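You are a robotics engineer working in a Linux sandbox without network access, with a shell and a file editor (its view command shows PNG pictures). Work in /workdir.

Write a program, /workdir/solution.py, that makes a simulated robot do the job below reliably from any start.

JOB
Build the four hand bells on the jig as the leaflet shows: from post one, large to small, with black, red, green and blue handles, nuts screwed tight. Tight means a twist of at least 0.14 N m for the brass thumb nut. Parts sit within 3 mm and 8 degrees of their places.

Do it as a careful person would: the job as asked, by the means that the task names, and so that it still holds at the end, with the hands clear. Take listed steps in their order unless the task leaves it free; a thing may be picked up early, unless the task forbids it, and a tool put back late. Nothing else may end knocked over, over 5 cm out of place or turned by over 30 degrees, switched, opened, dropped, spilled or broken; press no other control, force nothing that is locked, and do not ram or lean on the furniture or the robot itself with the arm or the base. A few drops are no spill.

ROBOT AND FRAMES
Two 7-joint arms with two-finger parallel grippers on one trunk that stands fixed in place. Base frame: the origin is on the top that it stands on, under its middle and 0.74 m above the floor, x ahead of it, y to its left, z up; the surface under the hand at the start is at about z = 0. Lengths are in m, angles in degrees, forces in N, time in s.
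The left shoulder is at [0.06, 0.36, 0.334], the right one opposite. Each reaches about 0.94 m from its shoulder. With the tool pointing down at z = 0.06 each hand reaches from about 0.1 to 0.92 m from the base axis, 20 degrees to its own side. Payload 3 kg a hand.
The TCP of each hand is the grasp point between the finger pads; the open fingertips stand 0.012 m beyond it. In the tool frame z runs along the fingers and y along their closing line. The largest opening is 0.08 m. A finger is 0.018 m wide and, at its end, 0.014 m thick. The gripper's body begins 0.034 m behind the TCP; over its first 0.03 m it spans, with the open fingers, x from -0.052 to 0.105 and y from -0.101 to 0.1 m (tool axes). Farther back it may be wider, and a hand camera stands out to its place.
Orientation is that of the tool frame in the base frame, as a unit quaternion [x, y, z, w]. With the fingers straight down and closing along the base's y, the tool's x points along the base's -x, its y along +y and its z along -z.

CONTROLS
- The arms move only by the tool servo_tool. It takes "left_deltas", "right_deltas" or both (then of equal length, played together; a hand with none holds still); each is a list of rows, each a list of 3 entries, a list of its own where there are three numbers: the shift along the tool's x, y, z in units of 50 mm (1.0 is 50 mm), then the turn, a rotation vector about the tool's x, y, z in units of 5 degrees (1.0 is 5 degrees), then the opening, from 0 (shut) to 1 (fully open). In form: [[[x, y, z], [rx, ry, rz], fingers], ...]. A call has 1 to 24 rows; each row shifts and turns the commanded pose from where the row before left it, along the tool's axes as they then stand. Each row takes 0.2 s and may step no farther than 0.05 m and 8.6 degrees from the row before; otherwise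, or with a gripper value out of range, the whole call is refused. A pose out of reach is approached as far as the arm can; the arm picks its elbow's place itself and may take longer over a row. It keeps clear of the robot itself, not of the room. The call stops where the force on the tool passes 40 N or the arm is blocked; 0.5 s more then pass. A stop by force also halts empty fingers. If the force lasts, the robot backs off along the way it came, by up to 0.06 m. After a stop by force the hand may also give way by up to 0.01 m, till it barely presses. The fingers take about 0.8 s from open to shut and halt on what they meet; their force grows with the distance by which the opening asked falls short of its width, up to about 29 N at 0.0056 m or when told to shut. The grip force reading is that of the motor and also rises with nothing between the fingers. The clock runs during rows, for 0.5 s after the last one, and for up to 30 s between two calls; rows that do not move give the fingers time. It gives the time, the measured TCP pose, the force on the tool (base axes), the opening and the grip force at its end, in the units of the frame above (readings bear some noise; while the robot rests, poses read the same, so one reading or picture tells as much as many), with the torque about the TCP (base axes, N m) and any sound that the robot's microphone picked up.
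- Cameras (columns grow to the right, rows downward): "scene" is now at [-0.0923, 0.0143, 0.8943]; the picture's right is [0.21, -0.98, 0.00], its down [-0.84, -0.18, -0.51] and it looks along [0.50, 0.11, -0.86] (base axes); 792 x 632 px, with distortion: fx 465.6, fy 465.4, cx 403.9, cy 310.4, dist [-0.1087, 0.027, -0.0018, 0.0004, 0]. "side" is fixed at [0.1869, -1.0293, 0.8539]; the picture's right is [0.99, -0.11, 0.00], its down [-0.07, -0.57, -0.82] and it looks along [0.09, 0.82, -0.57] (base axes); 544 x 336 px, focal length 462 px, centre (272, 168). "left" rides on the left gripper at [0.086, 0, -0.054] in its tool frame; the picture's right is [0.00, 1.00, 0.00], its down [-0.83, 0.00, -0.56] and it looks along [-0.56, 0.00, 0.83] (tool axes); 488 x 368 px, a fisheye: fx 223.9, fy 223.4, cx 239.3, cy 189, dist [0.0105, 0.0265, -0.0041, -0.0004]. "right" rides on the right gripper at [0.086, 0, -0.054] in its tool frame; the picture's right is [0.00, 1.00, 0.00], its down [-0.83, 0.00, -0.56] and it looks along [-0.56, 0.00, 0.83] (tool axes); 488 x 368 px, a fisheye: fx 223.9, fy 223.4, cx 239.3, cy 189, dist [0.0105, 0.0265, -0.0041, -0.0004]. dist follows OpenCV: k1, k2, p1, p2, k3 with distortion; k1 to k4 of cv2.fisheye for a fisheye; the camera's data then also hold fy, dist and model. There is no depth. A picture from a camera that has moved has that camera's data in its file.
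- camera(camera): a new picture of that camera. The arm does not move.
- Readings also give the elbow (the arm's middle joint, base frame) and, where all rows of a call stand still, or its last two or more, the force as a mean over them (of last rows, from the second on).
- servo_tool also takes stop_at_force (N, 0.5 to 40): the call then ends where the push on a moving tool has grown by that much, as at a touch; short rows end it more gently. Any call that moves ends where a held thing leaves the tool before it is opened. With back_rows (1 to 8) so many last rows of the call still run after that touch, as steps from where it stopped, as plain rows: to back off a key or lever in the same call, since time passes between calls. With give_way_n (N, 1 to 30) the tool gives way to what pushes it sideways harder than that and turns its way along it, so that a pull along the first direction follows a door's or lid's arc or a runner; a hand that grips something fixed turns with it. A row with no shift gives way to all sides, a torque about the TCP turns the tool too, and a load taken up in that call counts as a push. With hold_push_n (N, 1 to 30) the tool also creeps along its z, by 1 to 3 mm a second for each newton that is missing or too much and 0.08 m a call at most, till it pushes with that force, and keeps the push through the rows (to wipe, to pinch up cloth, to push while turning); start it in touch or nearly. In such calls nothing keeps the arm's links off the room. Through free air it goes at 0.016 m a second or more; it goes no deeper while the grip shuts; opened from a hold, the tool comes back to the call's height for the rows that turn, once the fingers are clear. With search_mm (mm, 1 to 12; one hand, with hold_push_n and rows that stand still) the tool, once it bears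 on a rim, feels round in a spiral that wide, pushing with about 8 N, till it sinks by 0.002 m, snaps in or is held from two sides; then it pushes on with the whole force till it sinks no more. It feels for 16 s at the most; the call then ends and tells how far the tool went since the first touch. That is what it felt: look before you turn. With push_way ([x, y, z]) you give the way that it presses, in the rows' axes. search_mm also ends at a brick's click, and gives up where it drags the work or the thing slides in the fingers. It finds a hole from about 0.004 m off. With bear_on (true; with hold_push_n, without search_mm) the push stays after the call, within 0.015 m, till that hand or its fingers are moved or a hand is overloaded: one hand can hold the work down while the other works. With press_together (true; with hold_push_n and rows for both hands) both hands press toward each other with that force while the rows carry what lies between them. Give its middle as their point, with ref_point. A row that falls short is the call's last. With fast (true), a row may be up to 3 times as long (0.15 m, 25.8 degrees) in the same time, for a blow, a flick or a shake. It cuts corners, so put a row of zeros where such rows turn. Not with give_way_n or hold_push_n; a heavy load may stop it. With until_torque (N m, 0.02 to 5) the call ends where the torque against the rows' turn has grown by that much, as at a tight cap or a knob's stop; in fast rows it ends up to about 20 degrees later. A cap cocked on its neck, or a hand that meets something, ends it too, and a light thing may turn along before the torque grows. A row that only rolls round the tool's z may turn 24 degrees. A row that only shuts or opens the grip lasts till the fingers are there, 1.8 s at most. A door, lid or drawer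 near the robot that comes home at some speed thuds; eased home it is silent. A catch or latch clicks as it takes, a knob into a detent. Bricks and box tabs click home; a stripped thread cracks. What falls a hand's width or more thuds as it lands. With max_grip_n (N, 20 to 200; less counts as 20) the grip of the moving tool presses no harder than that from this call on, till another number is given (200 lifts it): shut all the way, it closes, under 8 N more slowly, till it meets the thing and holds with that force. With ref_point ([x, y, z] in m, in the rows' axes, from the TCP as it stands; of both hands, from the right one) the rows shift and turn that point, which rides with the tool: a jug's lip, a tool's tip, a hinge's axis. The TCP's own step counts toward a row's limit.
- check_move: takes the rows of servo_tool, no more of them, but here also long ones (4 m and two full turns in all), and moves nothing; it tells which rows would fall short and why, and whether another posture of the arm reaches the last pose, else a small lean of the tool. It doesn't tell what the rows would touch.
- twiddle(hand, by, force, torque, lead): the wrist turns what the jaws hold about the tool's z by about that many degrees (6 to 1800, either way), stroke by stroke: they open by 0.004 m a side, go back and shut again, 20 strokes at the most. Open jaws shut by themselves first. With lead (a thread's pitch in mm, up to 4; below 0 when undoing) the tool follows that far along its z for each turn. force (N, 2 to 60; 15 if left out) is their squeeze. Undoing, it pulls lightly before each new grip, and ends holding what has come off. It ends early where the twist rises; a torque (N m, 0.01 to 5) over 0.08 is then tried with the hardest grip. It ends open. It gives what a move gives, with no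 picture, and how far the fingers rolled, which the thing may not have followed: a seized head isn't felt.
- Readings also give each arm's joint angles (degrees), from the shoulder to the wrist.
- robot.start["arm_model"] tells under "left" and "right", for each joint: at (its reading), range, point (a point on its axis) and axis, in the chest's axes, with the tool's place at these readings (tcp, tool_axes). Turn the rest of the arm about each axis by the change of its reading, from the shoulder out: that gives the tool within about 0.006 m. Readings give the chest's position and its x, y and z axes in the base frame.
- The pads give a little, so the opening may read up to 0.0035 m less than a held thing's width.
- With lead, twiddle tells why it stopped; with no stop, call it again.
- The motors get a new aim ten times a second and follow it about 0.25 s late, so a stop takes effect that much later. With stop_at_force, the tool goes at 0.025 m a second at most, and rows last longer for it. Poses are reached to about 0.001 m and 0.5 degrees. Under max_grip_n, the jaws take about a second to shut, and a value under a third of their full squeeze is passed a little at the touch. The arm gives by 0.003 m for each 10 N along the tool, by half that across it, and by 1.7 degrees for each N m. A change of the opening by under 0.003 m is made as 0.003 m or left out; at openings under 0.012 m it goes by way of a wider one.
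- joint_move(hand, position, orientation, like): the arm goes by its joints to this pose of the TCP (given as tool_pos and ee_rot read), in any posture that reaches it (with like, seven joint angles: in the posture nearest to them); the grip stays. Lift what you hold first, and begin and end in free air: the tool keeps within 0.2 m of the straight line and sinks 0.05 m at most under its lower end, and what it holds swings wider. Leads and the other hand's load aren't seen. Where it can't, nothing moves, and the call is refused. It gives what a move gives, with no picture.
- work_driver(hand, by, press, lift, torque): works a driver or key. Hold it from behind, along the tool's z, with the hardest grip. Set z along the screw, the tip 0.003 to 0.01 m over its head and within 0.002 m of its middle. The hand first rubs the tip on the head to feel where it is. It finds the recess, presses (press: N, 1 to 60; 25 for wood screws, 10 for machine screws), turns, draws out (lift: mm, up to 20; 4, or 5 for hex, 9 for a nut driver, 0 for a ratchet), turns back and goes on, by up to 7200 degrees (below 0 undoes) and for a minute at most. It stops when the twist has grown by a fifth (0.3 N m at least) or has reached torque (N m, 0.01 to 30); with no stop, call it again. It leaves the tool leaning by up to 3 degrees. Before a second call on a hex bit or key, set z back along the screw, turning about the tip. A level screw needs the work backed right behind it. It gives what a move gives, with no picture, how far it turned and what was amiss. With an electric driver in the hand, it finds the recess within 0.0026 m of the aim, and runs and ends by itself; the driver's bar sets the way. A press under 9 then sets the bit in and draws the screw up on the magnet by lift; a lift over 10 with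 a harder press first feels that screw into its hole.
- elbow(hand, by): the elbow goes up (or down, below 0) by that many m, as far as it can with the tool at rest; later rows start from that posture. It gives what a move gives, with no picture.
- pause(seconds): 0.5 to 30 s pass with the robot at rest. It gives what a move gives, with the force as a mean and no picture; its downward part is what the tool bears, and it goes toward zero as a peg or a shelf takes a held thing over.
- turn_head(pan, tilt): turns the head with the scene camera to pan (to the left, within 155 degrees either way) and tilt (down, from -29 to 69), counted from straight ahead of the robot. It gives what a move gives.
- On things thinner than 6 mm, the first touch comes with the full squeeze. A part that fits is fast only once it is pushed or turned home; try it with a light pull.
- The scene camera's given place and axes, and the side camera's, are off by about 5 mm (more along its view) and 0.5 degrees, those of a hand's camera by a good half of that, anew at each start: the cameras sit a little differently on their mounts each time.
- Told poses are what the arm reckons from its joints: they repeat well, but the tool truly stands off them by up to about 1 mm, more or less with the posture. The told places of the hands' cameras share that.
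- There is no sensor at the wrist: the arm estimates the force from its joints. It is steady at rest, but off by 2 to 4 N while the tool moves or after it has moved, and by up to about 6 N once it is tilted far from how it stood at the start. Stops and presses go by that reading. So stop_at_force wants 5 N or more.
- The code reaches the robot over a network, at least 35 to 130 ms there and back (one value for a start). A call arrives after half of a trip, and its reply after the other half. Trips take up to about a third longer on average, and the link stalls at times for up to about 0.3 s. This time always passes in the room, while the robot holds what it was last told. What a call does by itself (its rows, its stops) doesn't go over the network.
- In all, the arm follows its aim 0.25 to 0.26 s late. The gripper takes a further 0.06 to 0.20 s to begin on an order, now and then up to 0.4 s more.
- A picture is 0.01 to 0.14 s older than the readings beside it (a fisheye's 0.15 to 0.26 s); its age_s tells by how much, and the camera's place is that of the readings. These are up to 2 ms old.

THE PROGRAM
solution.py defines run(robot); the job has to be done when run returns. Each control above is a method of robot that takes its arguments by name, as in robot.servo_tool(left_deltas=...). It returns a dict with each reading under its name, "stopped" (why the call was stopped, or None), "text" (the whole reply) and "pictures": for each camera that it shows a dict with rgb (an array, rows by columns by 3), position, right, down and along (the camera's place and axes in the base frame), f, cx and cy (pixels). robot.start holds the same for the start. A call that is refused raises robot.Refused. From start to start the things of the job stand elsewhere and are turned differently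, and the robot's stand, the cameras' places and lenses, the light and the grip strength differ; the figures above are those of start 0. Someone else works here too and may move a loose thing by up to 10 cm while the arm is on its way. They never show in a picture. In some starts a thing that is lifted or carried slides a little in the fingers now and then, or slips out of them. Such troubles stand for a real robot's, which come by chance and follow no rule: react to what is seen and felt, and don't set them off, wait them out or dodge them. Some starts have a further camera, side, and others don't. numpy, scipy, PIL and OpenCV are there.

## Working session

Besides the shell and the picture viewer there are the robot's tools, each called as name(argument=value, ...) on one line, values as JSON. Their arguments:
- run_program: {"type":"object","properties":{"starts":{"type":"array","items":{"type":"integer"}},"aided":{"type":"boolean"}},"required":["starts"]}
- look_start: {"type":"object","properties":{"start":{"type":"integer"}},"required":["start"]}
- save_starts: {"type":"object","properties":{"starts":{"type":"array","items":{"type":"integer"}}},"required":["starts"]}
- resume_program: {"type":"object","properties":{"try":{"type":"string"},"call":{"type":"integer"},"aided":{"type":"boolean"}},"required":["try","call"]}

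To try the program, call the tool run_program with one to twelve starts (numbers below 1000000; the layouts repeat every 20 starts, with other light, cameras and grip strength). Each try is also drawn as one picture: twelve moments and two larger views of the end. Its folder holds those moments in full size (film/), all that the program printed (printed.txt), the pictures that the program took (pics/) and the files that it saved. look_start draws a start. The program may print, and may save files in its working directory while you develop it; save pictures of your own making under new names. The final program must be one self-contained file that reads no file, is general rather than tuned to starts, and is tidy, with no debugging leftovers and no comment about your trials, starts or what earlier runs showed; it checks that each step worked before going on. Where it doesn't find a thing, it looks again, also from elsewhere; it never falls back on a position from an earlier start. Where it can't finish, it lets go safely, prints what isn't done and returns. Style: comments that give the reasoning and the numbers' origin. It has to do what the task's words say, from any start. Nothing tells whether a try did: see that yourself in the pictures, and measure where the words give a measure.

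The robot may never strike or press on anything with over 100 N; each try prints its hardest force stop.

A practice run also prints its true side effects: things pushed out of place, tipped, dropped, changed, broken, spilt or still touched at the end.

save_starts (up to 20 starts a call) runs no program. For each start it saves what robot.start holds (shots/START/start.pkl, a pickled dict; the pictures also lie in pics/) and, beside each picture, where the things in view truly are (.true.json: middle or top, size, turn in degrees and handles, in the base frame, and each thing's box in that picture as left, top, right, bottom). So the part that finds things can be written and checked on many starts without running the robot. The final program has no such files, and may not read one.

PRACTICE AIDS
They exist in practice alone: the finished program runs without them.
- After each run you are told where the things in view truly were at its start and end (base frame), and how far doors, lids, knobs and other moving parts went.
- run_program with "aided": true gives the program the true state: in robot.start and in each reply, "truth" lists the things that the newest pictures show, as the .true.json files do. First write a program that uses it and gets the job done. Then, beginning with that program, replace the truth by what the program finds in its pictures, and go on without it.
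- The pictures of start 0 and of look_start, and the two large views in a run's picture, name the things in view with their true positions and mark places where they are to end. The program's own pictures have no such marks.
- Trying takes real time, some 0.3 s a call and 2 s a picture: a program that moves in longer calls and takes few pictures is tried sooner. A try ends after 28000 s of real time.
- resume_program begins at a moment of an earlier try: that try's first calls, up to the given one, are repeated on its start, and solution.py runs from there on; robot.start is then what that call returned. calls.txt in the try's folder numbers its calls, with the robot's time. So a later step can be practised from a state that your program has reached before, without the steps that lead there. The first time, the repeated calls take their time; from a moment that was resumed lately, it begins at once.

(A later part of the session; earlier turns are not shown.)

```bash
sed -n 1,520p /workdir/solution.py
```

```text
"""Builds four hand bells on their jig: rods, cups, ferrules, handles and nuts, as the leaflet shows.

The head's camera finds the jig and the two trays; the hands' cameras find the parts, by laying the
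outlines of their known shapes on the pictures. Each part is looked at again just before it is
taken, felt onto its post or rod, and seen in its place before the next one is fetched. Parts that
lie on their side or have fallen are stood up first. Poses of a hand are chosen by merit: points for
reach, for room and for handiness, of which only the differences count.

Lengths are in metres and angles in degrees, in the base frame unless a comment says otherwise.
The sizes of parts, fixtures and hands were measured in the cameras' pictures.
"""
import math
import time
from contextlib import contextmanager, suppress
from dataclasses import dataclass, replace
from functools import cache, cached_property
from itertools import product
from operator import itemgetter

import cv2
import numpy as np
from scipy import ndimage
from scipy.optimize import least_squares, linear_sum_assignment
from scipy.spatial.transform import Rotation

MM = 0.001
UP = np.array([0.0, 0.0, 1.0])


class Trouble(Exception):
    """A step did not work out; the caller looks again and retries, or gives the step up."""


class Short(Trouble):
    """An arm did not get to where it was sent."""


class Missing(Trouble):
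    """A search of the whole table found no part that a hand can take."""


@contextmanager
def noting_failure(failures, thing):
    """Adds a thing to a list if the steps inside run into trouble."""
    try:
        yield
    except Trouble:
        failures.append(thing)
        raise


# ------------------------------------------------------------------------------------------------------------- geometry

def unit(v):
    return v / np.linalg.norm(v, axis=-1, keepdims=True)


def heading(yaw):
    """The level unit vector at this angle from the base's x."""
    return np.array([math.cos(math.radians(yaw)), math.sin(math.radians(yaw)), 0.0])


def bearing(v):
    return math.degrees(math.atan2(v[1], v[0]))


def wrap(angle, period=360.0):
    return (angle + period / 2) % period - period / 2


def at(point, z):
    return np.array([point[0], point[1], z])


def apart(a, b):
    """Distance as seen from above."""
    return math.hypot(a[0] - b[0], a[1] - b[1])


def hand_axes(yaw, pitch=0.0):
    """Tool axes (columns). At pitch 0 the fingers point down and the hand's camera faces `yaw`;
    a positive pitch turns the hand about its closing line so that the camera rises."""
    return Rotation.from_euler("yz", [pitch, yaw], degrees=True).as_matrix() @ np.diag([-1.0, 1.0, -1.0])


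# ----------------------------------------------------------------------------------------------------------- kinematics

# Link lengths and joint ranges as robot.start["arm_model"] lays them out.
UPPER_ARM, FOREARM, KNEE, WRIST_OFFSET, HAND_LENGTH = 0.316, 0.384, 0.0825, 0.088, 0.207
SHOULDER = {"left": np.array([0.06, 0.36, 0.334]), "right": np.array([0.06, -0.36, 0.334])}
# The fourth joint is kept above 45: the arm is straight, and can pull no more, at 27.
JOINT_LOW = np.array([-164, -99, -164, 45, -164, -33, -209])
JOINT_HIGH = np.array([164, 99, 164, 174, 164, 179, 119])


def angle_about(a, b, axis):
    return np.degrees(np.arctan2((np.cross(a, b) * axis).sum(-1), (a * b).sum(-1)))


def postures(side, point, axes):
    """Joint angles (rows) that reach a tool pose. The last joint is swept; it fixes the wrist's
    centre, the triangle shoulder-elbow-wrist gives the elbow, and the joint axes give the rest."""
    mirror = 1 if side == "right" else -1
    q7 = np.tile(np.arange(JOINT_LOW[6], JOINT_HIGH[6], 3.0), 2)
    branch = np.repeat([1, -1], len(q7) // 2)
    roll = np.radians(q7 * mirror)[:, None]
    offset = -np.cos(roll) * axes[:, 0] + np.sin(roll) * axes[:, 1]
    axis6 = np.cross(offset, axes[:, 2])
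    span = point - HAND_LENGTH * axes[:, 2] - WRIST_OFFSET * offset - SHOULDER[side]
    length, along = np.linalg.norm(span, axis=1), unit(span)
    upper, fore = math.hypot(UPPER_ARM, KNEE), math.hypot(FOREARM, KNEE)
    with np.errstate(invalid="ignore", divide="ignore"):
        inner = np.arccos((upper ** 2 + fore ** 2 - length ** 2) / (2 * upper * fore))
        q4 = np.pi - inner + math.atan2(KNEE, UPPER_ARM) + math.atan2(KNEE, FOREARM)
        slant = np.arcsin(upper * np.sin(inner) / length) + math.atan2(KNEE, FOREARM)
        share = (along * axis6).sum(1)
        across = unit(axis6 - share[:, None] * along)
        cosine = -share / np.sqrt(1 - share ** 2) / np.tan(slant)
        sine = branch * np.sqrt(1 - cosine ** 2)
    swing = cosine[:, None] * across + sine[:, None] * np.cross(along, across)
    axis5 = np.cos(slant)[:, None] * along + np.sin(slant)[:, None] * swing
    axis4 = np.cross(along, swing)
    axis3 = np.cos(slant - q4)[:, None] * along + np.sin(slant - q4)[:, None] * swing
    q5, q6 = angle_about(axis4, axis6, axis5), angle_about(axis5, axes[:, 2], axis6)
    found = []
    for lean in (1, -1):
        # Within 4 degrees of upright, the first and third joints turn alike; the first then takes it all.
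        q1 = np.where(axis3[:, 2] > math.cos(math.radians(4)), np.arctan2(-axis4[:, 0], axis4[:, 1]),
                      np.arctan2(lean * axis3[:, 1], lean * axis3[:, 0]))
        q2 = np.arctan2(axis3[:, 0] * np.cos(q1) + axis3[:, 1] * np.sin(q1), axis3[:, 2])
        q3 = angle_about(np.c_[-np.sin(q1), np.cos(q1), 0 * q1], axis4, axis3)
        found.append(np.c_[mirror * np.degrees(q1), np.degrees(q2), mirror * q3, np.degrees(q4), mirror * q5, q6, q7])
    found = np.vstack(found)
    return found[np.isfinite(found).all(1)]


def best_posture(side, point, axes, slack=0):
    """The easiest elbow-up posture for a pose and its ease (higher is better), or (None, -inf). Plans
    keep a margin in each joint, of which `slack` degrees are given up."""
    q = postures(side, point, axes)
    # A degree of the elbow's range is worth more travel of the hand than one of any other joint.
    room = (np.minimum(q - JOINT_LOW, JOINT_HIGH - q) * [1, 1, 1, 2.5, 1, 1, 1]).min(1)
    usable = (room > 8 - slack) & (abs(q[:, 2]) < 60 + slack) & (abs(q[:, 4]) < 75 + slack)
    if not usable.any():
        return None, -math.inf
    ease = np.where(usable, np.minimum(room, 40) - 0.25 * abs(q[:, 2]) - 0.1 * abs(q[:, 4]), -math.inf)
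    return q[ease.argmax()], ease.max()


# -------------------------------------------------------------------------------------------------------------- cameras

CAMERA_IN_TOOL = np.array([0.086, 0.0, -0.054])
CAMERA_AXES = np.array([[0, 1, 0], [-0.826, 0, -0.5636], [-0.5636, 0, 0.826]])  # right, down, along


class View:
    """A picture with its camera. `mount` corrects the told camera pose: a shift and a rotation
    vector (radians), both in the camera's own axes."""

    def __init__(self, picture, mount=np.zeros(6)):
        self.picture, self.mount = picture, mount
        self.rgb = np.asarray(picture["rgb"], np.float32)
        told = Rotation.from_matrix([picture["right"], picture["down"], picture["along"]]).as_matrix()
        self.axes = Rotation.from_rotvec(mount[3:]).as_matrix().T @ told
        self.eye = np.asarray(picture["position"], float) + mount[:3] @ told
        self.focal = np.array([picture["f"], picture.get("fy", picture["f"])])
        self.centre = np.array([picture["cx"], picture["cy"]])
        self.dist = np.asarray(picture.get("dist", np.zeros(5)), float)
        self.fisheye = picture.get("model") == "fisheye"
        self.likenesses = {}

    def pixels(self, points):
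        """Picture coordinates of points (any array with 3 in its last axis)."""
        c = (np.asarray(points) - self.eye) @ self.axes.T
        k = self.dist
        if self.fisheye:
            radius = np.hypot(c[..., 0], c[..., 1]) + 1e-12
            angle = np.arctan2(radius, c[..., 2])
            a2 = angle * angle
            scale = angle * (1 + a2 * (k[0] + a2 * (k[1] + a2 * (k[2] + a2 * k[3])))) / radius
            flat = c[..., :2] * scale[..., None]
        else:
            x, y = (np.clip(c[..., i] / np.maximum(c[..., 2], 1e-6), -2, 2) for i in (0, 1))
            r2 = x * x + y * y
            scale = 1 + r2 * (k[0] + r2 * (k[1] + r2 * k[4]))
            flat = np.stack([x * scale + 2 * k[2] * x * y + k[3] * (r2 + 2 * x * x),
                             y * scale + 2 * k[3] * x * y + k[2] * (r2 + 2 * y * y)], -1)
        return flat * self.focal + self.centre

    def sample(self, image, points):
        """Values of a picture-sized image at 3D points; 0 outside the picture."""
        uv = self.pixels(points).astype(np.float32)
        rows = uv.reshape(-1, uv.shape[-2], 2)
        values = cv2.remap(image, rows[..., 0], rows[..., 1], cv2.INTER_LINEAR)
        return values.reshape(uv.shape[:-1] + image.shape[2:])

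    @cached_property
    def clear(self):
        """1 where the picture shows the room: for a hand, inside the lens's circle and off the gripper."""
        rows, columns = np.indices(self.rgb.shape[:2])
        across, down = (columns - self.centre[0]) / self.focal[0], (rows - self.centre[1]) / self.focal[1]
        if not self.fisheye:
            return np.ones(rows.shape, np.float32)
        return ((np.hypot(across, down) < 1.03) & (down < np.where(abs(across) < 0.28, 0.52, 0.19))).astype(np.float32)

    @cached_property
    def tint(self):
        """Log red/green, log blue/green and log brightness, each relative to the table's wood.
        The wood is taken from the warmer of the bright pixels, which undoes the camera's cast."""
        logs = np.log(cv2.GaussianBlur(self.rgb, (0, 0), 0.7) + 8)
        tint = np.dstack([logs[..., 0] - logs[..., 1], logs[..., 2] - logs[..., 1], logs.mean(2)])
        pixels = tint[::2, ::2][self.clear[::2, ::2] > 0]
        pixels = pixels[pixels[:, 2] > np.quantile(pixels[:, 2], 0.45)]
        warmth = pixels[:, 0] - pixels[:, 1]
        low, high = np.quantile(warmth, [0.7, 0.92])
        return tint - np.median(pixels[(warmth >= low) & (warmth <= high)], 0)

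    @cached_property
    def slopes(self):
        """Change of each colour per pixel along the rows and columns, relative to the light there."""
        light = cv2.GaussianBlur(self.rgb.mean(2), (0, 0), 6)[..., None] + 15
        smooth = cv2.GaussianBlur(self.rgb, (0, 0), 0.7)
        return [cv2.Scharr(smooth, -1, *order) / 32 / light for order in ((1, 0), (0, 1))]


# ----------------------------------------------------------------------------------------------------------------- arms

FULL_OPENING = 0.08
# At this height a held rod's clapper passes over the finished bells (0.17), and the wrist, which
# ends 0.29 behind the TCP, passes under the wall shelf and its lamp (0.63).
TRAVEL_Z = 0.27
TRAVEL_X = 0.5  # a swing stays this near, clear of the leaflet's top and of the wall
LONGEST_SWING = np.array([65, 40, 65, 40, 65, 45, math.inf])  # of each joint; the last only rolls the hand
STILL = [0.0, 0.0, 0.0]


class Arm:
    """One arm. Rows of servo_tool add up on the commanded pose, so that pose is kept here as
    `point` and `axes`; `reached` is what the arm tells."""

    def __init__(self, robot, side):
        self.robot, self.side = robot, side
        self.reply = robot.start
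        self.opening = self.reading("finger_gap")
        self.mount = np.zeros(6)
        self.parked = False
        self.take_stock()

    def reading(self, name):
        return self.reply[f"{self.side}_{name}"]

    @property
    def reached(self):
        return np.array(self.reading("tool_pos"), float)

    def take_stock(self):
        self.point, self.axes = self.reached, Rotation.from_quat(self.reading("ee_rot")).as_matrix()

    def rows_to(self, point, axes, step):
        """Equal rows from the commanded pose to a new one (a row may turn 8.6 degrees at most)."""
        turn = Rotation.from_matrix(self.axes.T @ axes).as_rotvec()
        count = math.ceil(max(1, np.linalg.norm(point - self.point) / step, np.degrees(np.linalg.norm(turn)) / 8))
        grip = min(1.0, self.opening / FULL_OPENING)
        rows = []
        for i in range(count):
            frame = self.axes @ Rotation.from_rotvec(turn * i / count).as_matrix()
            shift = frame.T @ (point - self.point) / count
            rows.append([(shift / 0.05).tolist(), (np.degrees(turn / count) / 5).tolist(), grip])
        return rows

    def play(self, rows, **options):
        self.reply = self.robot.servo_tool(**{f"{self.side}_deltas": rows}, **options)
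        return self.reply["stopped"]

    def glide(self, point=None, axes=None, step=0.04, **options):
        """Moves the tool along a straight line. Returns whether a stop cut the move short."""
        point = self.point if point is None else np.asarray(point, float)
        axes = self.axes if axes is None else axes
        rows = self.rows_to(point, axes, step)
        stopped = any(self.play(rows[first:first + 24], **options) for first in range(0, len(rows), 24))
        if stopped:
            # The commanded pose stays on the line, about where the tool has come to.
            way = point - self.point
            point = self.point + way * ((self.reached - self.point) @ way) / (way @ way + 1e-12)
        self.take_stock()
        if np.linalg.norm(self.point - point) < 4 * MM and np.abs(self.axes - axes).max() < 0.03:
            self.point, self.axes = point, axes
        elif not stopped:
            raise Short(f"the {self.side} arm fell short of {np.round(point, 3)}")
        return stopped

    def move(self, point=None, axes=None):
        """A move that should meet nothing."""
        if self.glide(point, axes):
            raise Trouble(f"the {self.side} arm was stopped: {self.reply['stopped']}")

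    def shove(self, shift, **options):
        """A short move in contact, after which the hand need not be where it was sent."""
        self.play(self.rows_to(self.point + shift, self.axes, 4 * MM), **options)
        self.take_stock()

    def centre_on(self, point, axes):
        """Goes to a point, then takes out what friction has left of the sideways error."""
        self.move(point, axes)
        miss = at(point - self.reached, 0)
        if np.linalg.norm(miss) > 0.4 * MM:
            self.move(self.point + miss)

    def lower_to(self, z, step=5 * MM):
        """Goes down gently. Returns whether the hand got there before it met something. The force
        reading is off by up to 4 N on the move, so a touch has to be twice that."""
        return not self.glide(at(self.point, z), step=step, stop_at_force=8)

    def set_fingers(self, opening):
        self.opening = opening
        self.play([[STILL, STILL, min(1.0, opening / FULL_OPENING)]])

    def squeeze(self, width):
        """Shuts the fingers on something about `width` wide, and returns the gap. They come in by
        steps, since a blow from one finger can shoot a round part out sideways. Under 0.012 they
        cannot be stepped."""
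        steps = np.arange(self.opening - 4 * MM, max(width - 3 * MM, 0.012), -4 * MM)
        self.opening = 0
        self.play([[STILL, STILL, float(opening / FULL_OPENING)] for opening in (*steps, 0)])
        return self.reading("finger_gap")

    def pose_at(self, angles):
        """The tool's point and axes at these joint angles."""
        model = self.robot.start["arm_model"][self.side]
        point, axes = np.array(model["tcp"]), np.transpose(model["tool_axes"])
        for pivot, axis, turn in reversed(list(zip(model["point"], model["axis"], angles - model["at"]))):
            rotation = Rotation.from_rotvec(np.radians(turn) * np.array(axis)).as_matrix()
            point, axes = pivot + rotation @ (point - pivot), rotation @ axes
        return point + self.robot.start["chest position"], axes

    def swing(self, point, axes, posture):
        """One move by the joints. Returns False if the robot refuses it."""
        try:
            self.reply = self.robot.joint_move(hand=self.side, position=point.tolist(), like=posture.tolist(),
                                               orientation=Rotation.from_matrix(axes).as_quat().tolist())
        except self.robot.Refused:
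            return False
        self.point, self.axes = point, axes
        if self.reply["stopped"]:
            self.take_stock()
            raise Trouble(f"the {self.side} arm was stopped: {self.reply['stopped']}")
        return True

    def rise(self):
        """Goes up to the travel height. Near a shoulder, or far from its own, the arm may not get so
        high; it then draws toward the middle of its reach."""
        middle = np.array([TRAVEL_X, SHOULDER[self.side][1] / 2, 0])
        for step in (0, 0.06, 0.06, 0.06):
            with suppress(Short):
                if abs(self.point[2] - TRAVEL_Z) > MM:
                    self.move(at(self.point + step * heading(bearing(middle - self.point)), TRAVEL_Z))
                return
        raise Short(f"the {self.side} arm cannot rise")

    def stages(self, first, last, fineness, depth=4):
        """The poses and postures to pass between two postures. A move by the joints bulges up and
        outward, so it is halved, and its middle drawn back in, till the bulge and the steps are small."""
        middle = (first + last) / 2
        point, axes = self.pose_at(middle)
        farthest = max(TRAVEL_X, (self.pose_at(first)[0][0] + self.pose_at(last)[0][0]) / 2)
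        drawn = np.array([min(point[0], farthest), point[1], TRAVEL_Z])
        q = postures(self.side, drawn, axes)
        q = q[((q >= JOINT_LOW) & (q <= JOINT_HIGH)).all(1)]
        small = np.linalg.norm(point - drawn) < 0.025 and (fineness * abs(last - first) < LONGEST_SWING).all()
        if small or not depth or not len(q):
            return []
        posture = q[np.linalg.norm(q - middle, axis=1).argmin()]
        return [*self.stages(first, posture, fineness, depth - 1), (drawn, axes, posture),
                *self.stages(posture, last, fineness, depth - 1)]

    def go(self, point, axes):
        """Goes to a pose by way of the travel height, in the best posture for it."""
        high = at(point, TRAVEL_Z)
        posture = best_posture(self.side, high, axes, slack=15)[0]  # it was planned to within a centimetre
        if posture is None:
            raise Short(f"the {self.side} arm cannot reach {np.round(point, 3)}")
        self.rise()
        for fineness in (1, 4):  # short swings get round the robot itself where a long one is refused
            for stage in self.stages(np.array(self.reading("joint angles")), posture, fineness):
                self.swing(*stage)
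            if self.swing(high, axes, posture):
                return self.move(point)
        raise Short(f"the {self.side} arm finds no way to {np.round(point, 3)}")

    def look(self):
        # A fisheye's picture is up to 0.26 s old, so the arm has to have been at rest that long.
        time.sleep(0.4)
        return View(self.robot.camera(camera=self.side)["pictures"][self.side], self.mount)


def viewpoint(target, distance, yaw, lean, pitch):
    """Tool pose that puts the hand's camera `distance` from a target, seeing it toward `yaw`
    at `lean` from straight down."""
    axes = hand_axes(yaw, pitch)
    sight = math.sin(math.radians(lean)) * heading(yaw) - math.cos(math.radians(lean)) * UP
    return target - distance * sight - axes @ CAMERA_IN_TOOL, axes


# -------------------------------------------------------------------------------------------- fitting outlines to edges

def level_grid(centre, half, pitch):
    """Points of a level square grid; its columns run along the base's x, its rows along y."""
    steps = np.arange(-round(half / pitch), round(half / pitch) + 1) * pitch
    return centre + np.stack([*np.meshgrid(steps, steps), np.zeros((len(steps), len(steps)))], -1)


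def polygon(corners, spacing=1 * MM):
    """An outline (points and their tangents) along a closed polygon."""
    points, tangents = [], []
    for start, end in zip(corners, np.roll(corners, -1, 0)):
        count = max(1, round(np.linalg.norm(end - start) / spacing))
        points.append(start + np.outer((np.arange(count) + 0.5) / count, end - start))
        tangents.append(np.tile(unit(end - start), (count, 1)))
    return np.vstack(points), np.vstack(tangents)


def rectangle(centre, yaw, length, width, spacing=1 * MM):
    corners = [(-1, -1), (1, -1), (1, 1), (-1, 1)]
    return polygon(np.array([centre + (a * length * heading(yaw) + b * width * heading(yaw + 90)) / 2
                             for a, b in corners]), spacing)


def circle(centre, radius, count=48):
    angle = np.linspace(0, 2 * np.pi, count, endpoint=False)
    ring = np.c_[np.cos(angle), np.sin(angle), 0 * angle]
    return centre + radius * ring, np.cross(UP, ring)


def joined(*outlines):
    return tuple(np.vstack(column) for column in zip(*outlines))


def edge_strength(view, outline, shifts):
    """For each shift of an outline: how sharply the picture changes across it, from 0 to 1."""
    points, tangents = outline
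    along = unit(view.pixels(points + 0.1 * MM * tangents) - view.pixels(points))
    moved = points + shifts[:, None]
    slope_x, slope_y = (view.sample(slopes, moved) for slopes in view.slopes)
    across = slope_x * along[:, 1:] - slope_y * along[:, :1]
    # Saturating, so that a highlight's edge counts no more than a plain one.
    return np.tanh(np.linalg.norm(across, axis=2) / 0.3).mean(1)


def fit_shift(pairs, reach, plane=np.eye(3)[:2], doubt=0.0):
    """The shift within `plane` that lays outlines best on the edges of their views, and the
    strength of those edges. `pairs` holds (view, outline). A shift by all of `reach` has to find
    edges that are stronger by `doubt`."""
    best = np.zeros(3)
    for half, pitch in ((reach, 0.5 * MM), (0.5 * MM, 0.1 * MM)):
        shifts = best + level_grid(np.zeros(3), half, pitch).reshape(-1, 3)[:, :2] @ plane
        strength = np.mean([edge_strength(view, outline, shifts) for view, outline in pairs], 0)
        choice = np.argmax(strength - doubt * ((shifts / reach) ** 2).sum(1))
        best = shifts[choice]
    return best, strength[choice]


# The outline of a dark pad of the open gripper as the hand's camera sees it, in tool axes.
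PAD = np.array([[8.8, 49.0, 9.4], [8.8, 39.6, 9.4], [-8.8, 40.1, 9.4],
                [-8.8, 40.1, -5.8], [-8.8, 48.3, -6.1], [8.8, 48.7, -5.8]]) * MM


def fit_mount(views):
    """Finds the error of a hand camera's told pose from where it sees the two open pads. That
    makes it right at the TCP, where it matters. Also returns how clear the pads' edges were."""
    # The mean of several pictures keeps the pads and washes out what lies behind them.
    picture = dict(views[-1].picture, rgb=np.mean([view.rgb for view in views], 0))
    told = View(picture)
    axes = told.axes.T @ CAMERA_AXES
    outlines = [polygon(told.eye + (PAD * [1, side, 1] - CAMERA_IN_TOOL) @ axes.T) for side in (-1, 1)]
    middles = np.array([points.mean(0) for points, _ in outlines])
    likely_error = np.array([2 * MM, 2 * MM, 5 * MM, 0.004, 0.004, 0.004])  # from the cameras' data
    mount = np.zeros(6)
    for reach in (10 * MM, 2 * MM, 1 * MM):
        view = View(picture, mount)
        shifts, strengths = zip(*(fit_shift([(view, outline)], reach, axes.T[1:]) for outline in outlines))
        seen = view.pixels(middles + shifts)

        def misses(x):
            return np.r_[(View(picture, x * likely_error).pixels(middles) - seen).ravel() / 0.1, x]

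        mount = least_squares(misses, np.zeros(6)).x * likely_error
    return mount, min(strengths)


# ------------------------------------------------------------------------------------------------------------ the parts

class Shape:
    """A turned part. `profile` lists (height, radius) in mm; `rings` the circles on it that show
    from above, such as its bore."""

    def __init__(self, name, colour, profile, rings=()):
        self.name, self.colour = name, colour
        self.profile = np.array(profile, float) * MM
        self.rings = np.array(rings, float).reshape(-1, 2) * MM
        self.height, self.radius = self.profile.max(0)
        # On its side, its axis dips by the angle (radians) that brings its weight lowest.
        from_weight = self.profile - [0.35 * self.height, 0]
        self.dip = min(np.radians(np.arange(-20, 20, 0.25)),
                       key=lambda dip: (from_weight @ [math.sin(dip), math.cos(dip)]).max())

    def radius_at(self, height):
        return np.interp(height, *self.profile.T)

    def outline(self, view, base):
        """The edges that a camera sees of the part standing on `base`. Seen from the camera,
        level circles stay circles on a level plane, so the silhouette is the rim of their union."""
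        heights = np.union1d(self.profile[:, 0], np.arange(0, self.height, 1.5 * MM))
        radii = self.radius_at(heights)
        points, tangents = joined(*(circle(base + h * UP, r, 60) for h, r in zip(heights, radii)))
        drop = view.eye[2] - base[2] - heights
        flat = (points - view.eye)[:, :2] / (view.eye[2] - points[:, 2:])
        centres = (base - view.eye)[:2] / drop[:, None]
        depth = (radii / drop - np.linalg.norm(flat[:, None] - centres, axis=2)).max(1) * drop.mean()
        rim = np.flatnonzero(depth < 0.02 * MM)
        # Keep one point for each millimetre of the rim.
```

```bash
sed -n 520,1080p /workdir/solution.py
```

```text
        # Keep one point for each millimetre of the rim.
        rim = rim[np.unique((flat[rim] * drop.mean() / MM).round(), axis=0, return_index=True)[1]]
        return joined((points[rim], tangents[rim]), *(circle(base + h * UP, r, 40) for h, r in self.rings))


def cup_shape(name, height, mouth, waist):
    """A cup from its height and its radii at the mouth and at the waist, in mm."""
    skirt = [(0, mouth), (2, mouth - 0.5), (0.18 * height, 0.45 * waist + 0.55 * mouth), (0.4 * height, waist + 0.5)]
    dome = [(0.86 * height, waist), (0.92 * height, 0.8 * waist), (0.97 * height, 0.5 * waist), (height, 2.6)]
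    return Shape(name, "brass", skirt + dome, [(height, 2.6)])


CUPS = [cup_shape(f"{size} cup", 49 - 4 * i, 29.25 - 2.65 * i, 19.8 - 1.0 * i)
        for i, size in enumerate(("largest", "large", "small", "smallest"))]
FERRULE = Shape("ferrule", "copper", [(0, 8.9), (10, 8.9)], [(10, 8.9), (10, 3)])
HANDLE_PROFILE = [(0, 8.7), (3, 8.7), (12, 6.8), (20, 7.5), (30, 9.6), (40, 10.3), (47, 10), (52, 9)]
HANDLES = [Shape(f"{colour} handle", colour, HANDLE_PROFILE, [(52, 3)]) for colour in ("black", "red", "green", "blue")]
NUT = Shape("nut", "brass", [(0, 10.4), (11, 10.4), (11.1, 5), (14, 6.3), (17, 7), (20, 6.3), (22.5, 4.3), (25, 1)])
# The rod from its collar up; its square shank and its clapper hang 35 mm under the collar.
ROD = Shape("rod", "steel", [(0, 10.5), (2, 10.5), (2.1, 2.5), (75.5, 2.5), (77, 1.2)], [(2, 10.5)])
SHANK_WIDTH, SHANK_LENGTH, ROD_HANG = 0.012, 0.013, 0.035
# A rod that has fallen shows its shank as well.
FALLEN_ROD = Shape("rod", "steel", [(0, 7), (12.9, 7), *(ROD.profile + [SHANK_LENGTH, 0]) / MM])


def shaft_outline(view, tip, length):
    """The edges of the last stretch of a standing rod, up to its rounded tip."""
    shaft = Shape("shaft", None, [(0, 2.5), (length / MM - 1.5, 2.5), (length / MM, 1.2)])
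    return shaft.outline(view, tip - length * UP)


def shank_outline(view, base, yaw):
    """The edges that a level view shows of a hanging rod's shank, which ends at `base`, and of its collar."""
    corners = sorted((base + SHANK_WIDTH / math.sqrt(2) * heading(yaw + turn) for turn in range(45, 360, 90)),
                     key=lambda corner: apart(corner, view.eye))
    rim = 10.5 * MM * heading(bearing(base - view.eye) + 90)
    collar = base + SHANK_LENGTH * UP + np.array([rim, -rim, 2 * MM * UP - rim, 2 * MM * UP + rim])
    uprights = (polygon(np.array([corner, corner + SHANK_LENGTH * UP])) for corner in corners[:3])
    ends = (polygon(np.array([corners[0], corner]), 2 * MM) for corner in corners[1:3])
    return joined(polygon(collar), *uprights, *ends)


@dataclass(eq=False)
class Part:
    """A part somewhere: `base` is the middle of its lower face and `axis` points to its top."""
    shape: Shape
    base: np.ndarray
    axis: np.ndarray

    @property
    def tilt(self):
        return math.degrees(math.acos(np.clip(self.axis[2], -1, 1)))

    @property
    def upright(self):
        return self.tilt < 0.5

    @property
    def middle(self):
        return self.base + self.axis * self.shape.height / 2

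    @property
    def top(self):
        return self.base + self.axis * self.shape.height

    def turned_to(self, axis):
        """The part turned about its middle."""
        return Part(self.shape, self.middle - unit(axis) * self.shape.height / 2, unit(axis))

    def moved(self, shift):
        return replace(self, base=self.base + shift)

    def overlaps(self, other):
        return apart(self.middle, other.middle) < 0.8 * (self.shape.radius + other.shape.radius)

    def seen_from(self, point, axes):
        """The same part in the axes of a tool at this pose."""
        return Part(self.shape, axes.T @ (self.base - point), axes.T @ self.axis)

    def carried(self, point, axes):
        """Undoes seen_from."""
        return Part(self.shape, point + axes @ self.base, axes @ self.axis)

    def hoops(self):
        """Points on the part's surface: one circle for each entry of its profile."""
        across = unit(np.cross(self.axis, [0.3, 0.5, 0.8]))
        ring = circle(np.zeros(3), 1, 24)[0] @ [across, np.cross(self.axis, across), self.axis]
        return np.array([self.base + height * self.axis + radius * ring for height, radius in self.shape.profile])

    def surface(self):
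        """Close-set points all over the part's side."""
        hoops = self.hoops()
        return np.linspace(hoops[:-1], hoops[1:], 30).reshape(-1, 3)


@dataclass
class Frame:
    """A rectangular thing on the table; its length runs toward `yaw`."""
    centre: np.ndarray
    yaw: float
    length: float
    width: float

    def point(self, along, across, z):
        return at(self.centre + along * heading(self.yaw) + across * heading(self.yaw + 90), z)

    def holds(self, point, margin=0.0):
        offset = point - self.centre
        return ((abs(offset @ heading(self.yaw)) < self.length / 2 + margin)
                & (abs(offset @ heading(self.yaw + 90)) < self.width / 2 + margin))

    def outline(self, z, inset=0.0):
        return rectangle(at(self.centre, z), self.yaw, self.length - 2 * inset, self.width - 2 * inset, 4 * MM)

    def reversed(self):
        return replace(self, yaw=self.yaw + 180)


# The fixtures. A tray's length runs toward its pegs or rod holders.
JIG_SIZE, PLATE_TOP, POST_TOP = (0.33, 0.084), 0.022, 0.070
POST_SPACING, POST_WIDTH, SOCKET_WIDTH = 0.078, 0.018, 0.0135
CUP_TRAY_SIZE, SMALL_TRAY_SIZE = (0.257, 0.218), (0.220, 0.234)
TRAY_FLOOR, RIM_TOP, RIM_WIDTH = 0.006, 0.0145, 0.005
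HOLDERS, HOLDER_TOP, HOLDER_WIDTH = [(0.095, (i - 1.5) * 0.05) for i in range(4)], 0.046, 0.024
PEGS, PEG_TOP = [(0.068, (i - 1.5) * 0.051) for i in range(4)], 0.021
LEAFLET_SLOPE, LEAFLET_TOP = 1.75, 0.265
CLOTH_PROFILE = np.array([(0, 0), (0.01, 0.005), (0.03, 0.05), (0.09, 0.1)])  # its height by the way in from its edge
STAND_FRONT = 0.1  # how far ahead the foot of the head's pole reaches


def post_top(jig, index):
    """The jig's length runs from post one (index 0) to post four."""
    return jig.point((index - 1.5) * POST_SPACING, 0, POST_TOP)


def post_outline(jig, index):
    return joined(*(rectangle(post_top(jig, index), jig.yaw, side, side) for side in (POST_WIDTH, SOCKET_WIDTH)))


def holders_outline(tray):
    return joined(*(rectangle(tray.point(*place, HOLDER_TOP), tray.yaw, side, side)
                    for place in HOLDERS for side in (HOLDER_WIDTH, SOCKET_WIDTH)))


def jig_outline(jig):
    return joined(jig.outline(PLATE_TOP), *(post_outline(jig, index) for index in range(4)))


def tray_outline(tray):
    """The edges of the rim's shaded inner wall; its outer edge is wood on wood and hardly shows."""
    return joined(tray.outline(RIM_TOP, RIM_WIDTH), tray.outline(TRAY_FLOOR, RIM_WIDTH))


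# ------------------------------------------------------------------------------------------------------- finding things

CLUTTER_CELL = 0.02
FAIR_FIT = 0.3  # a true part scores 0.45 to 0.65 in Matcher, and a chance likeness about half of that
SEARCH_HALF = 0.2  # parts are looked for this far around the middle of an overview

score_of = itemgetter(1)  # of a pair (thing, score)


def ramp(values, low, high):
    return np.clip((values - low) / (high - low), 0, 1)


def likeness(view, colour):
    """How much each pixel looks like a material, from 0 to 1. The bounds lie midway between the
    material's tint (see View.tint) and that of whatever on the table looks most like it."""
    if colour not in view.likenesses:
        red, blue, light = np.moveaxis(view.tint, 2, 0)

        def close_to(red_there, blue_there, reach):
            return ramp(np.hypot(red - red_there, blue - blue_there), reach, reach / 2)

        rule = {
            "wood": lambda: ramp(red - blue, -0.09, -0.03) * ramp(abs(red), 0.3, 0.2),
            "jig": lambda: close_to(-0.17, 0.25, 0.13) * ramp(light, -1.0, -0.8),
            "felt": lambda: close_to(-0.22, 0.5, 0.25),
            "card": lambda: close_to(-0.06, 0.055, 0.07),
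            "brass": lambda: ramp(-blue - 0.8 * abs(red - 0.02), 0.08, 0.24),
            "copper": lambda: ramp(red + 0.5 * np.minimum(blue + 0.1, 0), 0.12, 0.22) * ramp(red, 0.55, 0.45),
            "steel": lambda: close_to(-0.08, 0.16, 0.2) * ramp(blue - red, 0.07, 0.15),
            # The lamp's glare on a handle's top turns black to grey and red to pink.
            "black": lambda: ramp(light, -0.35, -0.75) * close_to(-0.07, 0.1, 0.22),
            "red": lambda: ramp(red + np.minimum(blue + 0.05, 0), 0.25, 0.4),
            "green": lambda: ramp(-red, 0.22, 0.36) * ramp(-blue, -0.1, 0),
            "blue": lambda: ramp(blue, 0.3, 0.45) * ramp(-red, 0.05, 0.15),
        }[colour]
        view.likenesses[colour] = (rule() * view.clear).astype(np.float32)
    return view.likenesses[colour]


def find_frame(view, colour, size, z, around, reach):
    """The rectangle that has the most of a colour inside and wood around it, or None. The bar is
    low, since the robot's own shoulder can hide half of a tray from the head."""
    pitch = 4 * MM
    grid = level_grid(at(around, z), reach + 0.2, pitch)
    coloured, wooden = (view.sample(likeness(view, name), grid) for name in (colour, "wood"))
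    coloured *= grid[..., 0] > STAND_FRONT
    offsets = level_grid(np.zeros(3), 0.2, pitch)
    best, frame = 0.2, None
    for yaw in range(-90, 90, 2):
        beyond = np.maximum(abs(offsets @ heading(yaw)) - size[0] / 2, abs(offsets @ heading(yaw + 90)) - size[1] / 2)
        inside, outside = (cv2.matchTemplate(image, np.float32(mask / mask.sum()), cv2.TM_CCORR) for image, mask in (
            (coloured, beyond < -RIM_WIDTH), (1 + wooden - coloured, (beyond > -RIM_WIDTH) & (beyond < 0.012))))
        _, score, _, (column, row) = cv2.minMaxLoc(inside * outside)
        if score > best:
            best, frame = score, Frame(at(grid[row + len(offsets) // 2, column + len(offsets) // 2], 0), yaw, *size)
    return frame


def refit_frame(views, frame, outline, reach):
    """Moves and turns a frame till its outline lies on the edges. Also returns their strength."""
    coarse, fine = (np.arange(-4, 4.1, 1), reach, 1.5 * MM), (np.arange(-0.6, 0.61, 0.2), 1.5 * MM, 0.5 * MM)
    for turns, half, pitch in (coarse, fine):
        shifts = level_grid(np.zeros(3), half, pitch).reshape(-1, 3)
        strength = np.array([np.mean([edge_strength(view, outline(replace(frame, yaw=frame.yaw + turn)), shifts)
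                                      for view in views], 0) for turn in turns])
        turn, shift = np.unravel_index(strength.argmax(), strength.shape)
        frame = replace(frame, centre=frame.centre + shifts[shift], yaw=frame.yaw + turns[turn])
    return frame, strength.max()


def digit_contrast(view, jig):
    """How much the four places of the digits stand out on the long side of the jig that faces a view."""
    side = np.sign((view.eye - jig.centre) @ heading(jig.yaw + 90))

    def light(along):
        spots = [jig.point(along + a * MM, side * jig.width / 2, z * MM) for a in range(-4, 5) for z in range(5, 15)]
        return view.sample(view.tint[..., 2].copy(), np.array(spots)).mean()

    places = (np.arange(4) - 1.5) * POST_SPACING
    return np.median([light(place) - (light(place - 0.015) + light(place + 0.015)) / 2 for place in places])


def find_tray(views, colour, size, fittings, around):
    """A tray near a place, with its length toward the end that has the fittings, and the strength
    of its edges."""
    roughs = [rough for view in views if (rough := find_frame(view, colour, size, TRAY_FLOOR, around, 0.15))]
    if not roughs:
        return None, 0.0
    # The trays are nearly square, so only the edges tell their length from their width.
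    tray, strength = max((refit_frame(views, replace(rough, yaw=rough.yaw + turn), tray_outline, 9 * MM)
                          for rough in roughs for turn in (0, 90)), key=score_of)

    def floor_showing(frame):
        spots = np.array([circle(frame.point(*place, TRAY_FLOOR + 4 * MM), 1.5 * MM, 8)[0] for place in fittings])
        return np.median(np.mean([view.sample(likeness(view, colour), spots) for view in views], (0, 2)))

    return min(tray, tray.reversed(), key=floor_showing), strength


def find_clutter(view, fixtures):
    """Cells of the table (middle and height) that are covered by something large. One picture tells
    no heights, so a patch that runs on to the wall is taken to slope up from its near edge like the
    leaflet, and any other to rise from all sides like the heaped cloth."""
    pitch = 4 * MM
    # Nearer than x = 0.38 the robot's own arms fill the head's picture, and beyond 0.7 the wall does.
    grid = level_grid(np.array([0.38 + 0.8, 0.15, 0]), 0.8, pitch)[:, :round(0.32 / pitch)]
    bare = np.maximum(likeness(view, "wood"), likeness(view, "card") * (view.tint[..., 2] > 0.1))
    covered = view.sample(view.clear - bare, grid) > 0.5
    for fixture in fixtures:
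        covered &= ~fixture.holds(grid, 0.015)
    # Small parts drop out, and then the gaps that pale paper leaves are filled.
    for operation, size in ((cv2.MORPH_CLOSE, 0.012), (cv2.MORPH_OPEN, 0.05), (cv2.MORPH_CLOSE, 0.08)):
        covered = cv2.morphologyEx(np.uint8(covered), operation, disc(size / pitch))
    leaflet = np.minimum(LEAFLET_SLOPE * np.cumsum(covered, 1) * pitch, LEAFLET_TOP) * covered * covered[:, -1:]
    heap = np.interp(ndimage.distance_transform_edt(np.pad(covered, 1))[1:-1, 1:-1] * pitch, *CLOTH_PROFILE.T)
    # The head sees the leaflet's upper half up to 0.05 to the side of where it is.
    beside = ndimage.maximum_filter1d(leaflet, round(0.1 / pitch), axis=0)
    heights = np.where(beside > LEAFLET_TOP / 2, beside, np.maximum(leaflet, heap))
    step = round(CLUTTER_CELL / pitch)
    cells = np.dstack([grid[..., :2], heights])[::step, ::step]
    return cells[cells[..., 2] > 0]


def fit_standing(views, shape, base, reach):
    """A part standing near `base`, and the strength of its edges."""
    shift, strength = fit_shift([(view, shape.outline(view, base)) for view in views], reach)
    return Part(shape, base + shift, UP), strength


def silhouette(part, eye, origin, half, pitch):
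    """The part's mask on the level grid around `origin`, as cast from a camera's place."""
    hoops = part.hoops()
    flat = eye + (hoops - eye) * (eye[2] - origin[2]) / (eye[2] - hoops[..., 2:])
    cells = ((flat - origin)[..., :2] / pitch + half) * 16
    mask = np.zeros((2 * half + 1, 2 * half + 1), np.uint8)
    for pair in zip(cells, cells[1:]):
        cv2.fillConvexPoly(mask, cv2.convexHull(np.vstack(pair).round().astype(np.int32)), 1, shift=4)
    return mask.astype(np.float32)


def lying(shape, middle, floor, yaw, lean=0):
    """A part on its side on a flat floor, or with its top raised by `lean` from there."""
    axis = heading(yaw) + math.tan(math.radians(lean) - shape.dip) * UP
    part = Part(shape, middle - shape.height / 2 * UP, UP).turned_to(axis)
    return part.moved((floor - part.hoops()[..., 2].min()) * UP)


def disc(diameter):
    size = 2 * round(diameter / 2) + 1
    return cv2.getStructuringElement(cv2.MORPH_ELLIPSE, (size, size))


def colour_map(view, colour, grid):
    """A colour's likeness on a level grid, with gaps of up to 6 mm (highlights, bores) filled in."""
    pitch = grid[0, 1, 0] - grid[0, 0, 0]
    return cv2.morphologyEx(view.sample(likeness(view, colour), grid), cv2.MORPH_CLOSE, disc(6 * MM / pitch))


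def edge_layers(slope_x, slope_y, weight):
    """Edges as vectors at twice their angle. The product of two such is positive where the edges
    run alike, whichever side is the lighter, and averages to nothing over a pattern."""
    doubled = ((slope_x + 1j * slope_y) ** 2).sum(2)
    doubled *= weight / (abs(doubled) + 1e-12)
    return doubled.real, doubled.imag


def evidence(view, colour, grid):
    """A view's colour and edges on a level grid. What is hidden counts as half coloured."""
    clear = view.sample(view.clear, grid)
    slopes = np.stack([view.sample(slopes, grid) for slopes in view.slopes], -1)
    along_x, along_y = ((slopes * step[:, :, None]).sum(3) for step in np.gradient(view.pixels(grid), axis=(1, 0)))
    sharpness = np.tanh(np.linalg.norm(slopes, axis=(2, 3)) / 0.3) * clear
    coloured = colour_map(view, colour, grid) + (1 - clear) / 2
    return np.float32(np.dstack([coloured, *edge_layers(along_x, along_y, sharpness)]))


def template(inside, pitch):
    """Weights for `evidence` that score a silhouette: half by the colour's share inside it less that
    in a 3 mm band around it, and half by the edges along its rim. A perfect fit would score 1."""
    band = cv2.dilate(inside, disc(6 * MM / pitch)) - inside
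    along_y, along_x = np.gradient(inside[..., None], axis=(0, 1))
    rim = np.hypot(along_x, along_y)[..., 0]
    coloured = inside / inside.sum() - band / band.sum()
    return np.float32(np.dstack([coloured, *edge_layers(along_x, along_y, rim / rim.sum())]) / 2)


class Matcher:
    """Scores poses of a part near `first`, each at its best level shift of up to `reach`."""

    def __init__(self, views, first, reach):
        size = max(first.shape.height, 2 * first.shape.radius)
        self.views, self.origin = views, first.middle
        self.pitch = 1 * MM if size > 0.03 else 0.5 * MM
        self.half, self.slack = round((0.8 * size + 0.01) / self.pitch), round(reach / self.pitch)
        grid = level_grid(self.origin, (self.half + self.slack) * self.pitch, self.pitch)
        self.layers = [evidence(view, first.shape.colour, grid) for view in views]

    def scores(self, part):
        """The fit at each shift."""
        masks = (silhouette(part, view.eye, self.origin, self.half, self.pitch) for view in self.views)
        return np.mean([cv2.matchTemplate(layers, template(mask, self.pitch), cv2.TM_CCORR)
                        for layers, mask in zip(self.layers, masks)], 0)

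    def best(self, parts):
        """The best of several poses and its fit."""
        results = []
        for part in parts:
            part = part.moved(at(self.origin - part.middle, 0))
            _, fit, _, (column, row) = cv2.minMaxLoc(self.scores(part))
            results.append((part.moved(np.array([column - self.slack, row - self.slack, 0]) * self.pitch), fit))
        return max(results, key=score_of)


def fit_lying(views, guess, floor):
    """The way of lying on the floor near a guess that fits best, and that fit."""
    part = guess
    for turns, reach in ((range(0, 360, 20), 10 * MM), (range(-12, 13, 2), 3 * MM)):
        poses = [lying(part.shape, part.middle, floor, bearing(part.axis) + turn) for turn in turns]
        part, fit = Matcher(views, poses[0], reach).best(poses)
    return part, fit


def fit_propped(views, part):
    """Tilts, turns and raises a part for as long as it fits better: it may lean on something."""
    fit = 0.0
    for step in (1, 0.5, 0.25):
        matcher, gained = Matcher(views, part, 8 * MM), True
        while gained:
            across = unit(np.cross(part.axis, UP + 0.01))
            tilts = min(0.3, 0.015 / part.shape.height) * step * np.array([across, np.cross(across, part.axis)])
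            near = [part.turned_to(part.axis + tilt) for tilt in (*tilts, *-tilts)]
            near += [part.moved(sign * step * 6 * MM * UP) for sign in (-1, 1)]
            # Its lowest point is somewhere between the table and the highest thing that it can lie on.
            near = [pose for pose in near if -3 * MM < pose.hoops()[..., 2].min() < HOLDER_TOP]
            best, best_fit = matcher.best([part, *near])
            part, fit, gained = best, best_fit, best_fit > fit + 0.002
    return part, fit


def fit_flat(views, guess, table):
    """The pose on the flat floor near a guess that fits best, standing or lying, and its fit."""
    for _ in range(2):
        floor = table.floor_under(guess.middle)
        results = [fit_lying(views, guess, floor)]
        if guess.shape is not FALLEN_ROD:
            standing = Part(guess.shape, at(guess.middle, floor), UP)
            results.append(Matcher(views, standing, 10 * MM).best([standing]))
        guess, fit = max(results, key=score_of)
        # Near a rim, the guess may have been on the wrong side of it.
        if table.floor_under(guess.middle) == floor:
            return guess, fit
    return guess, 0.0


def fit_pose(views, guess, table, thorough):
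    """The pose of a part near a guess, and its fit. A thorough fit also tries poses that lean on
    something, and takes one if it is clearly better than any on the flat floor."""
    flat, fit = fit_flat(views, guess, table)
    if not thorough or fit > 2 * FAIR_FIT or (fit < 0.4 * FAIR_FIT and guess.upright):
        return flat, fit
    floor = table.floor_under(flat.middle)
    side = fit_lying(views, flat, floor)[0]
    starts = [Part(flat.shape, at(flat.middle, floor), UP) if guess.upright else guess]
    starts += [lying(flat.shape, side.middle, floor, bearing(side.axis) + turn, lean)
               for turn, lean in ((0, 0), (0, 22), (180, 0))]
    propped, propped_fit = max((fit_propped(views, start) for start in starts), key=score_of)
    flat, fit = max((flat, fit), fit_flat(views, propped, table), key=score_of)
    return (propped, propped_fit) if propped_fit > fit + 0.06 and not propped.upright else (flat, fit)


def peaks(score, grid, least, spacing):
    """The points of a grid where a score peaks, the highest first."""
    top = (score > least) & (score == ndimage.maximum_filter(score, round(spacing / (grid[0, 1, 0] - grid[0, 0, 0]))))
    return grid[top][np.argsort(-score[top])][:24]


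def colour_spots(views, shape, z, centre):
    """Places where the views agree on about as much of a part's colour as the part has."""
    pitch = 1.5 * MM
    grid = level_grid(at(centre, z), SEARCH_HALF, pitch)
    amount = sum(colour_map(view, shape.colour, grid) for view in views)
    amount /= np.maximum(1, sum(view.sample(view.clear, grid) for view in views))
    # A surround that has the colour too marks something larger than the part.
    near, around = (cv2.GaussianBlur(amount, (0, 0), share * shape.radius / pitch) for share in (0.6, 2))
    return peaks(near - around, grid, 0.25, 2 * shape.radius)


def bore_spots(views, z, centre):
    """Places where the views agree on a dark hole in a lighter ring. That finds a standing
    ferrule even where its top mirrors the lamp and shows no colour."""
    grid = level_grid(at(centre, z), SEARCH_HALF, 1 * MM)
    depths = []
    for view in views:
        light = cv2.GaussianBlur(view.sample(view.tint[..., 2].copy(), grid), (0, 0), 1)
        ring = np.zeros((13, 13), np.uint8)
        cv2.circle(ring, (6, 6), 6, 1)
        depths.append(np.where(view.sample(view.clear, grid) > 0.5, cv2.erode(light, ring) - light, np.nan))
    return peaks(np.nan_to_num(np.fmin.reduce(depths)), grid, 0.08, 0.016)


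def least_fit(shape):
    """A true part's fit is above this, and a false one's below. Thin steel shows least."""
    return 0.8 * FAIR_FIT if shape is FALLEN_ROD else FAIR_FIT


def distinct(found, table):
    """The parts with a fair fit, the best first and one for each place. A piece of a large part can
    pass for a ferrule, so those have the last claim."""
    parts = []
    for part, fit in sorted(found, key=lambda result: (result[0].shape is FERRULE, -result[1])):
        if fit > least_fit(part.shape) and table.admits(part) and not any(map(part.overlaps, parts)):
            parts.append(part)
    return parts


def fit_cups(views, cups, spots, table):
    """Shares these cups out among places so that they fit best; returns each with its fit. A standing
    cup's skirt mirrors the felt, so only its dome has colour, and only edges tell its size."""
    fits = []
    for spot in spots:
        row = [fit_standing(views, shape, spot, 7 * MM) for shape in cups]
        if max(map(score_of, row)) <= 0.6:
            row = [fit_pose(views, Part(shape, spot, UP), table, True) for shape in cups]
        fits.append(row)
    strengths = np.array([[fit for _, fit in row] for row in fits]).reshape(-1, len(cups))
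    return [fits[row][column] for row, column in zip(*linear_sum_assignment(-strengths))]


def fit_ferrules(views, spots):
    """Yields the standing ferrules at these bores, each with its fit. Handles have a bore too, and a
    nut's knurls can look like one, so the top has to be coppery or glaring."""
    for spot in spots:
        part, strength = fit_standing(views, FERRULE, spot, 3 * MM)
        top = circle(part.top, 6 * MM)[0]
        others = max(np.mean([view.sample(likeness(view, other.colour), top) for view in views])
                     for other in (NUT, *HANDLES))
        coppery = max(view.sample(np.maximum(likeness(view, "copper"), ramp(view.tint[..., 2], 0.2, 0.4)), top).mean()
                      for view in views)
        if strength > 0.4 and others < 0.25 < coppery:
            yield part, strength


def find_parts(views, shapes, wanted, centre, table):
    """The loose parts of these shapes around a place, the clearest first. `table` is the Bench."""
    found = []

    def places(spots):
        return [at(spot, table.floor_under(spot)) for spot in spots if table.is_open(spot)]

    def settled(shape, spot):
        return any(part.shape is shape and apart(spot, part.middle) <= 0.012 and fit >= 1.3 * FAIR_FIT
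                   for part, fit in found)

    if cups := [shape for shape in CUPS if shape in shapes]:
        found += fit_cups(views, cups, places(colour_spots(views, cups[-1], 0.035, centre)), table)
    if FERRULE in shapes:
        found += fit_ferrules(views, places(bore_spots(views, 0.014, centre)))
    # The views agree on a part at its own height: a handle may be standing or lying.
    for shape, z in [(NUT, 0.015), *product(HANDLES, (0.015, 0.045)), (FERRULE, 0.015)]:
        if shape in shapes:
            for spot in places(colour_spots(views, shape, z, centre)):
                if not settled(shape, spot):
                    found.append(fit_pose(views, Part(shape, spot, UP), table, shape is wanted))
    return distinct(found, table)


def socket_covered(views, top):
    """Whether a rod's collar covers the socket of a post or holder. An empty socket has under a
    quarter of the table's brightness, and a collar over a half."""
    light = np.mean([view.sample(view.tint[..., 2].copy(), circle(top, 3 * MM, 12)[0]) for view in views])
    return light > math.log(0.38)


def find_rods(views, tray):
    """The rods that stand in the tray's holders."""
    rods = [fit_standing(views, ROD, tray.point(*place, HOLDER_TOP), 4 * MM)[0] for place in HOLDERS]
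    return [rod for rod in rods if socket_covered(views, rod.base)
            and fit_shift([(view, shaft_outline(view, rod.top, 0.05)) for view in views], 1 * MM)[1] > 0.22]


def find_fallen_rods(views, table):
    """The rods that lie about or lean on something, the clearest first. Two views agree on so thin a
    thing only at its true height, so each view is searched alone, and its offers are fitted in both."""
    yaws, found = np.arange(0, 360, 5), []
    for view, lean in product(views, (0, 25, 50)):
        poses = [lying(FALLEN_ROD, view.eye, TRAY_FLOOR, yaw, lean) for yaw in yaws]
        matcher = Matcher([view], poses[0], SEARCH_HALF)
        scores = np.array([matcher.scores(pose) for pose in poses])
        # The best direction at each place rides along as the grid's third entry.
        grid = np.dstack([level_grid(view.eye, SEARCH_HALF, matcher.pitch)[..., :2], yaws[scores.argmax(0)]])
        for *spot, yaw in peaks(scores.max(0), grid, 0.7 * FAIR_FIT, 0.04)[:3]:
            if table.is_open(spot := at(spot, 0)):
                found.append(fit_pose(views, lying(FALLEN_ROD, spot, table.floor_under(spot), yaw, lean), table, True))
    return distinct(found, table)


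def fit_shank(view, base):
    """Where the shank of a held, hanging rod ends, near `base`, and how it is turned."""
    ahead = bearing(base - view.eye)
    offsets = np.array(list(product(np.arange(-3, 3.1, 1), np.arange(-1.5, 1.6, 0.3), np.arange(-6, 6.1, 0.4)))) * MM
    shifts = offsets @ [heading(ahead), heading(ahead + 90), UP]
    yaws = np.arange(0, 90, 3)
    strength = np.array([edge_strength(view, shank_outline(view, base, yaw), shifts) for yaw in yaws])
    yaw, shift = np.unravel_index(strength.argmax(), strength.shape)
    return base + shifts[shift], yaws[yaw]
```

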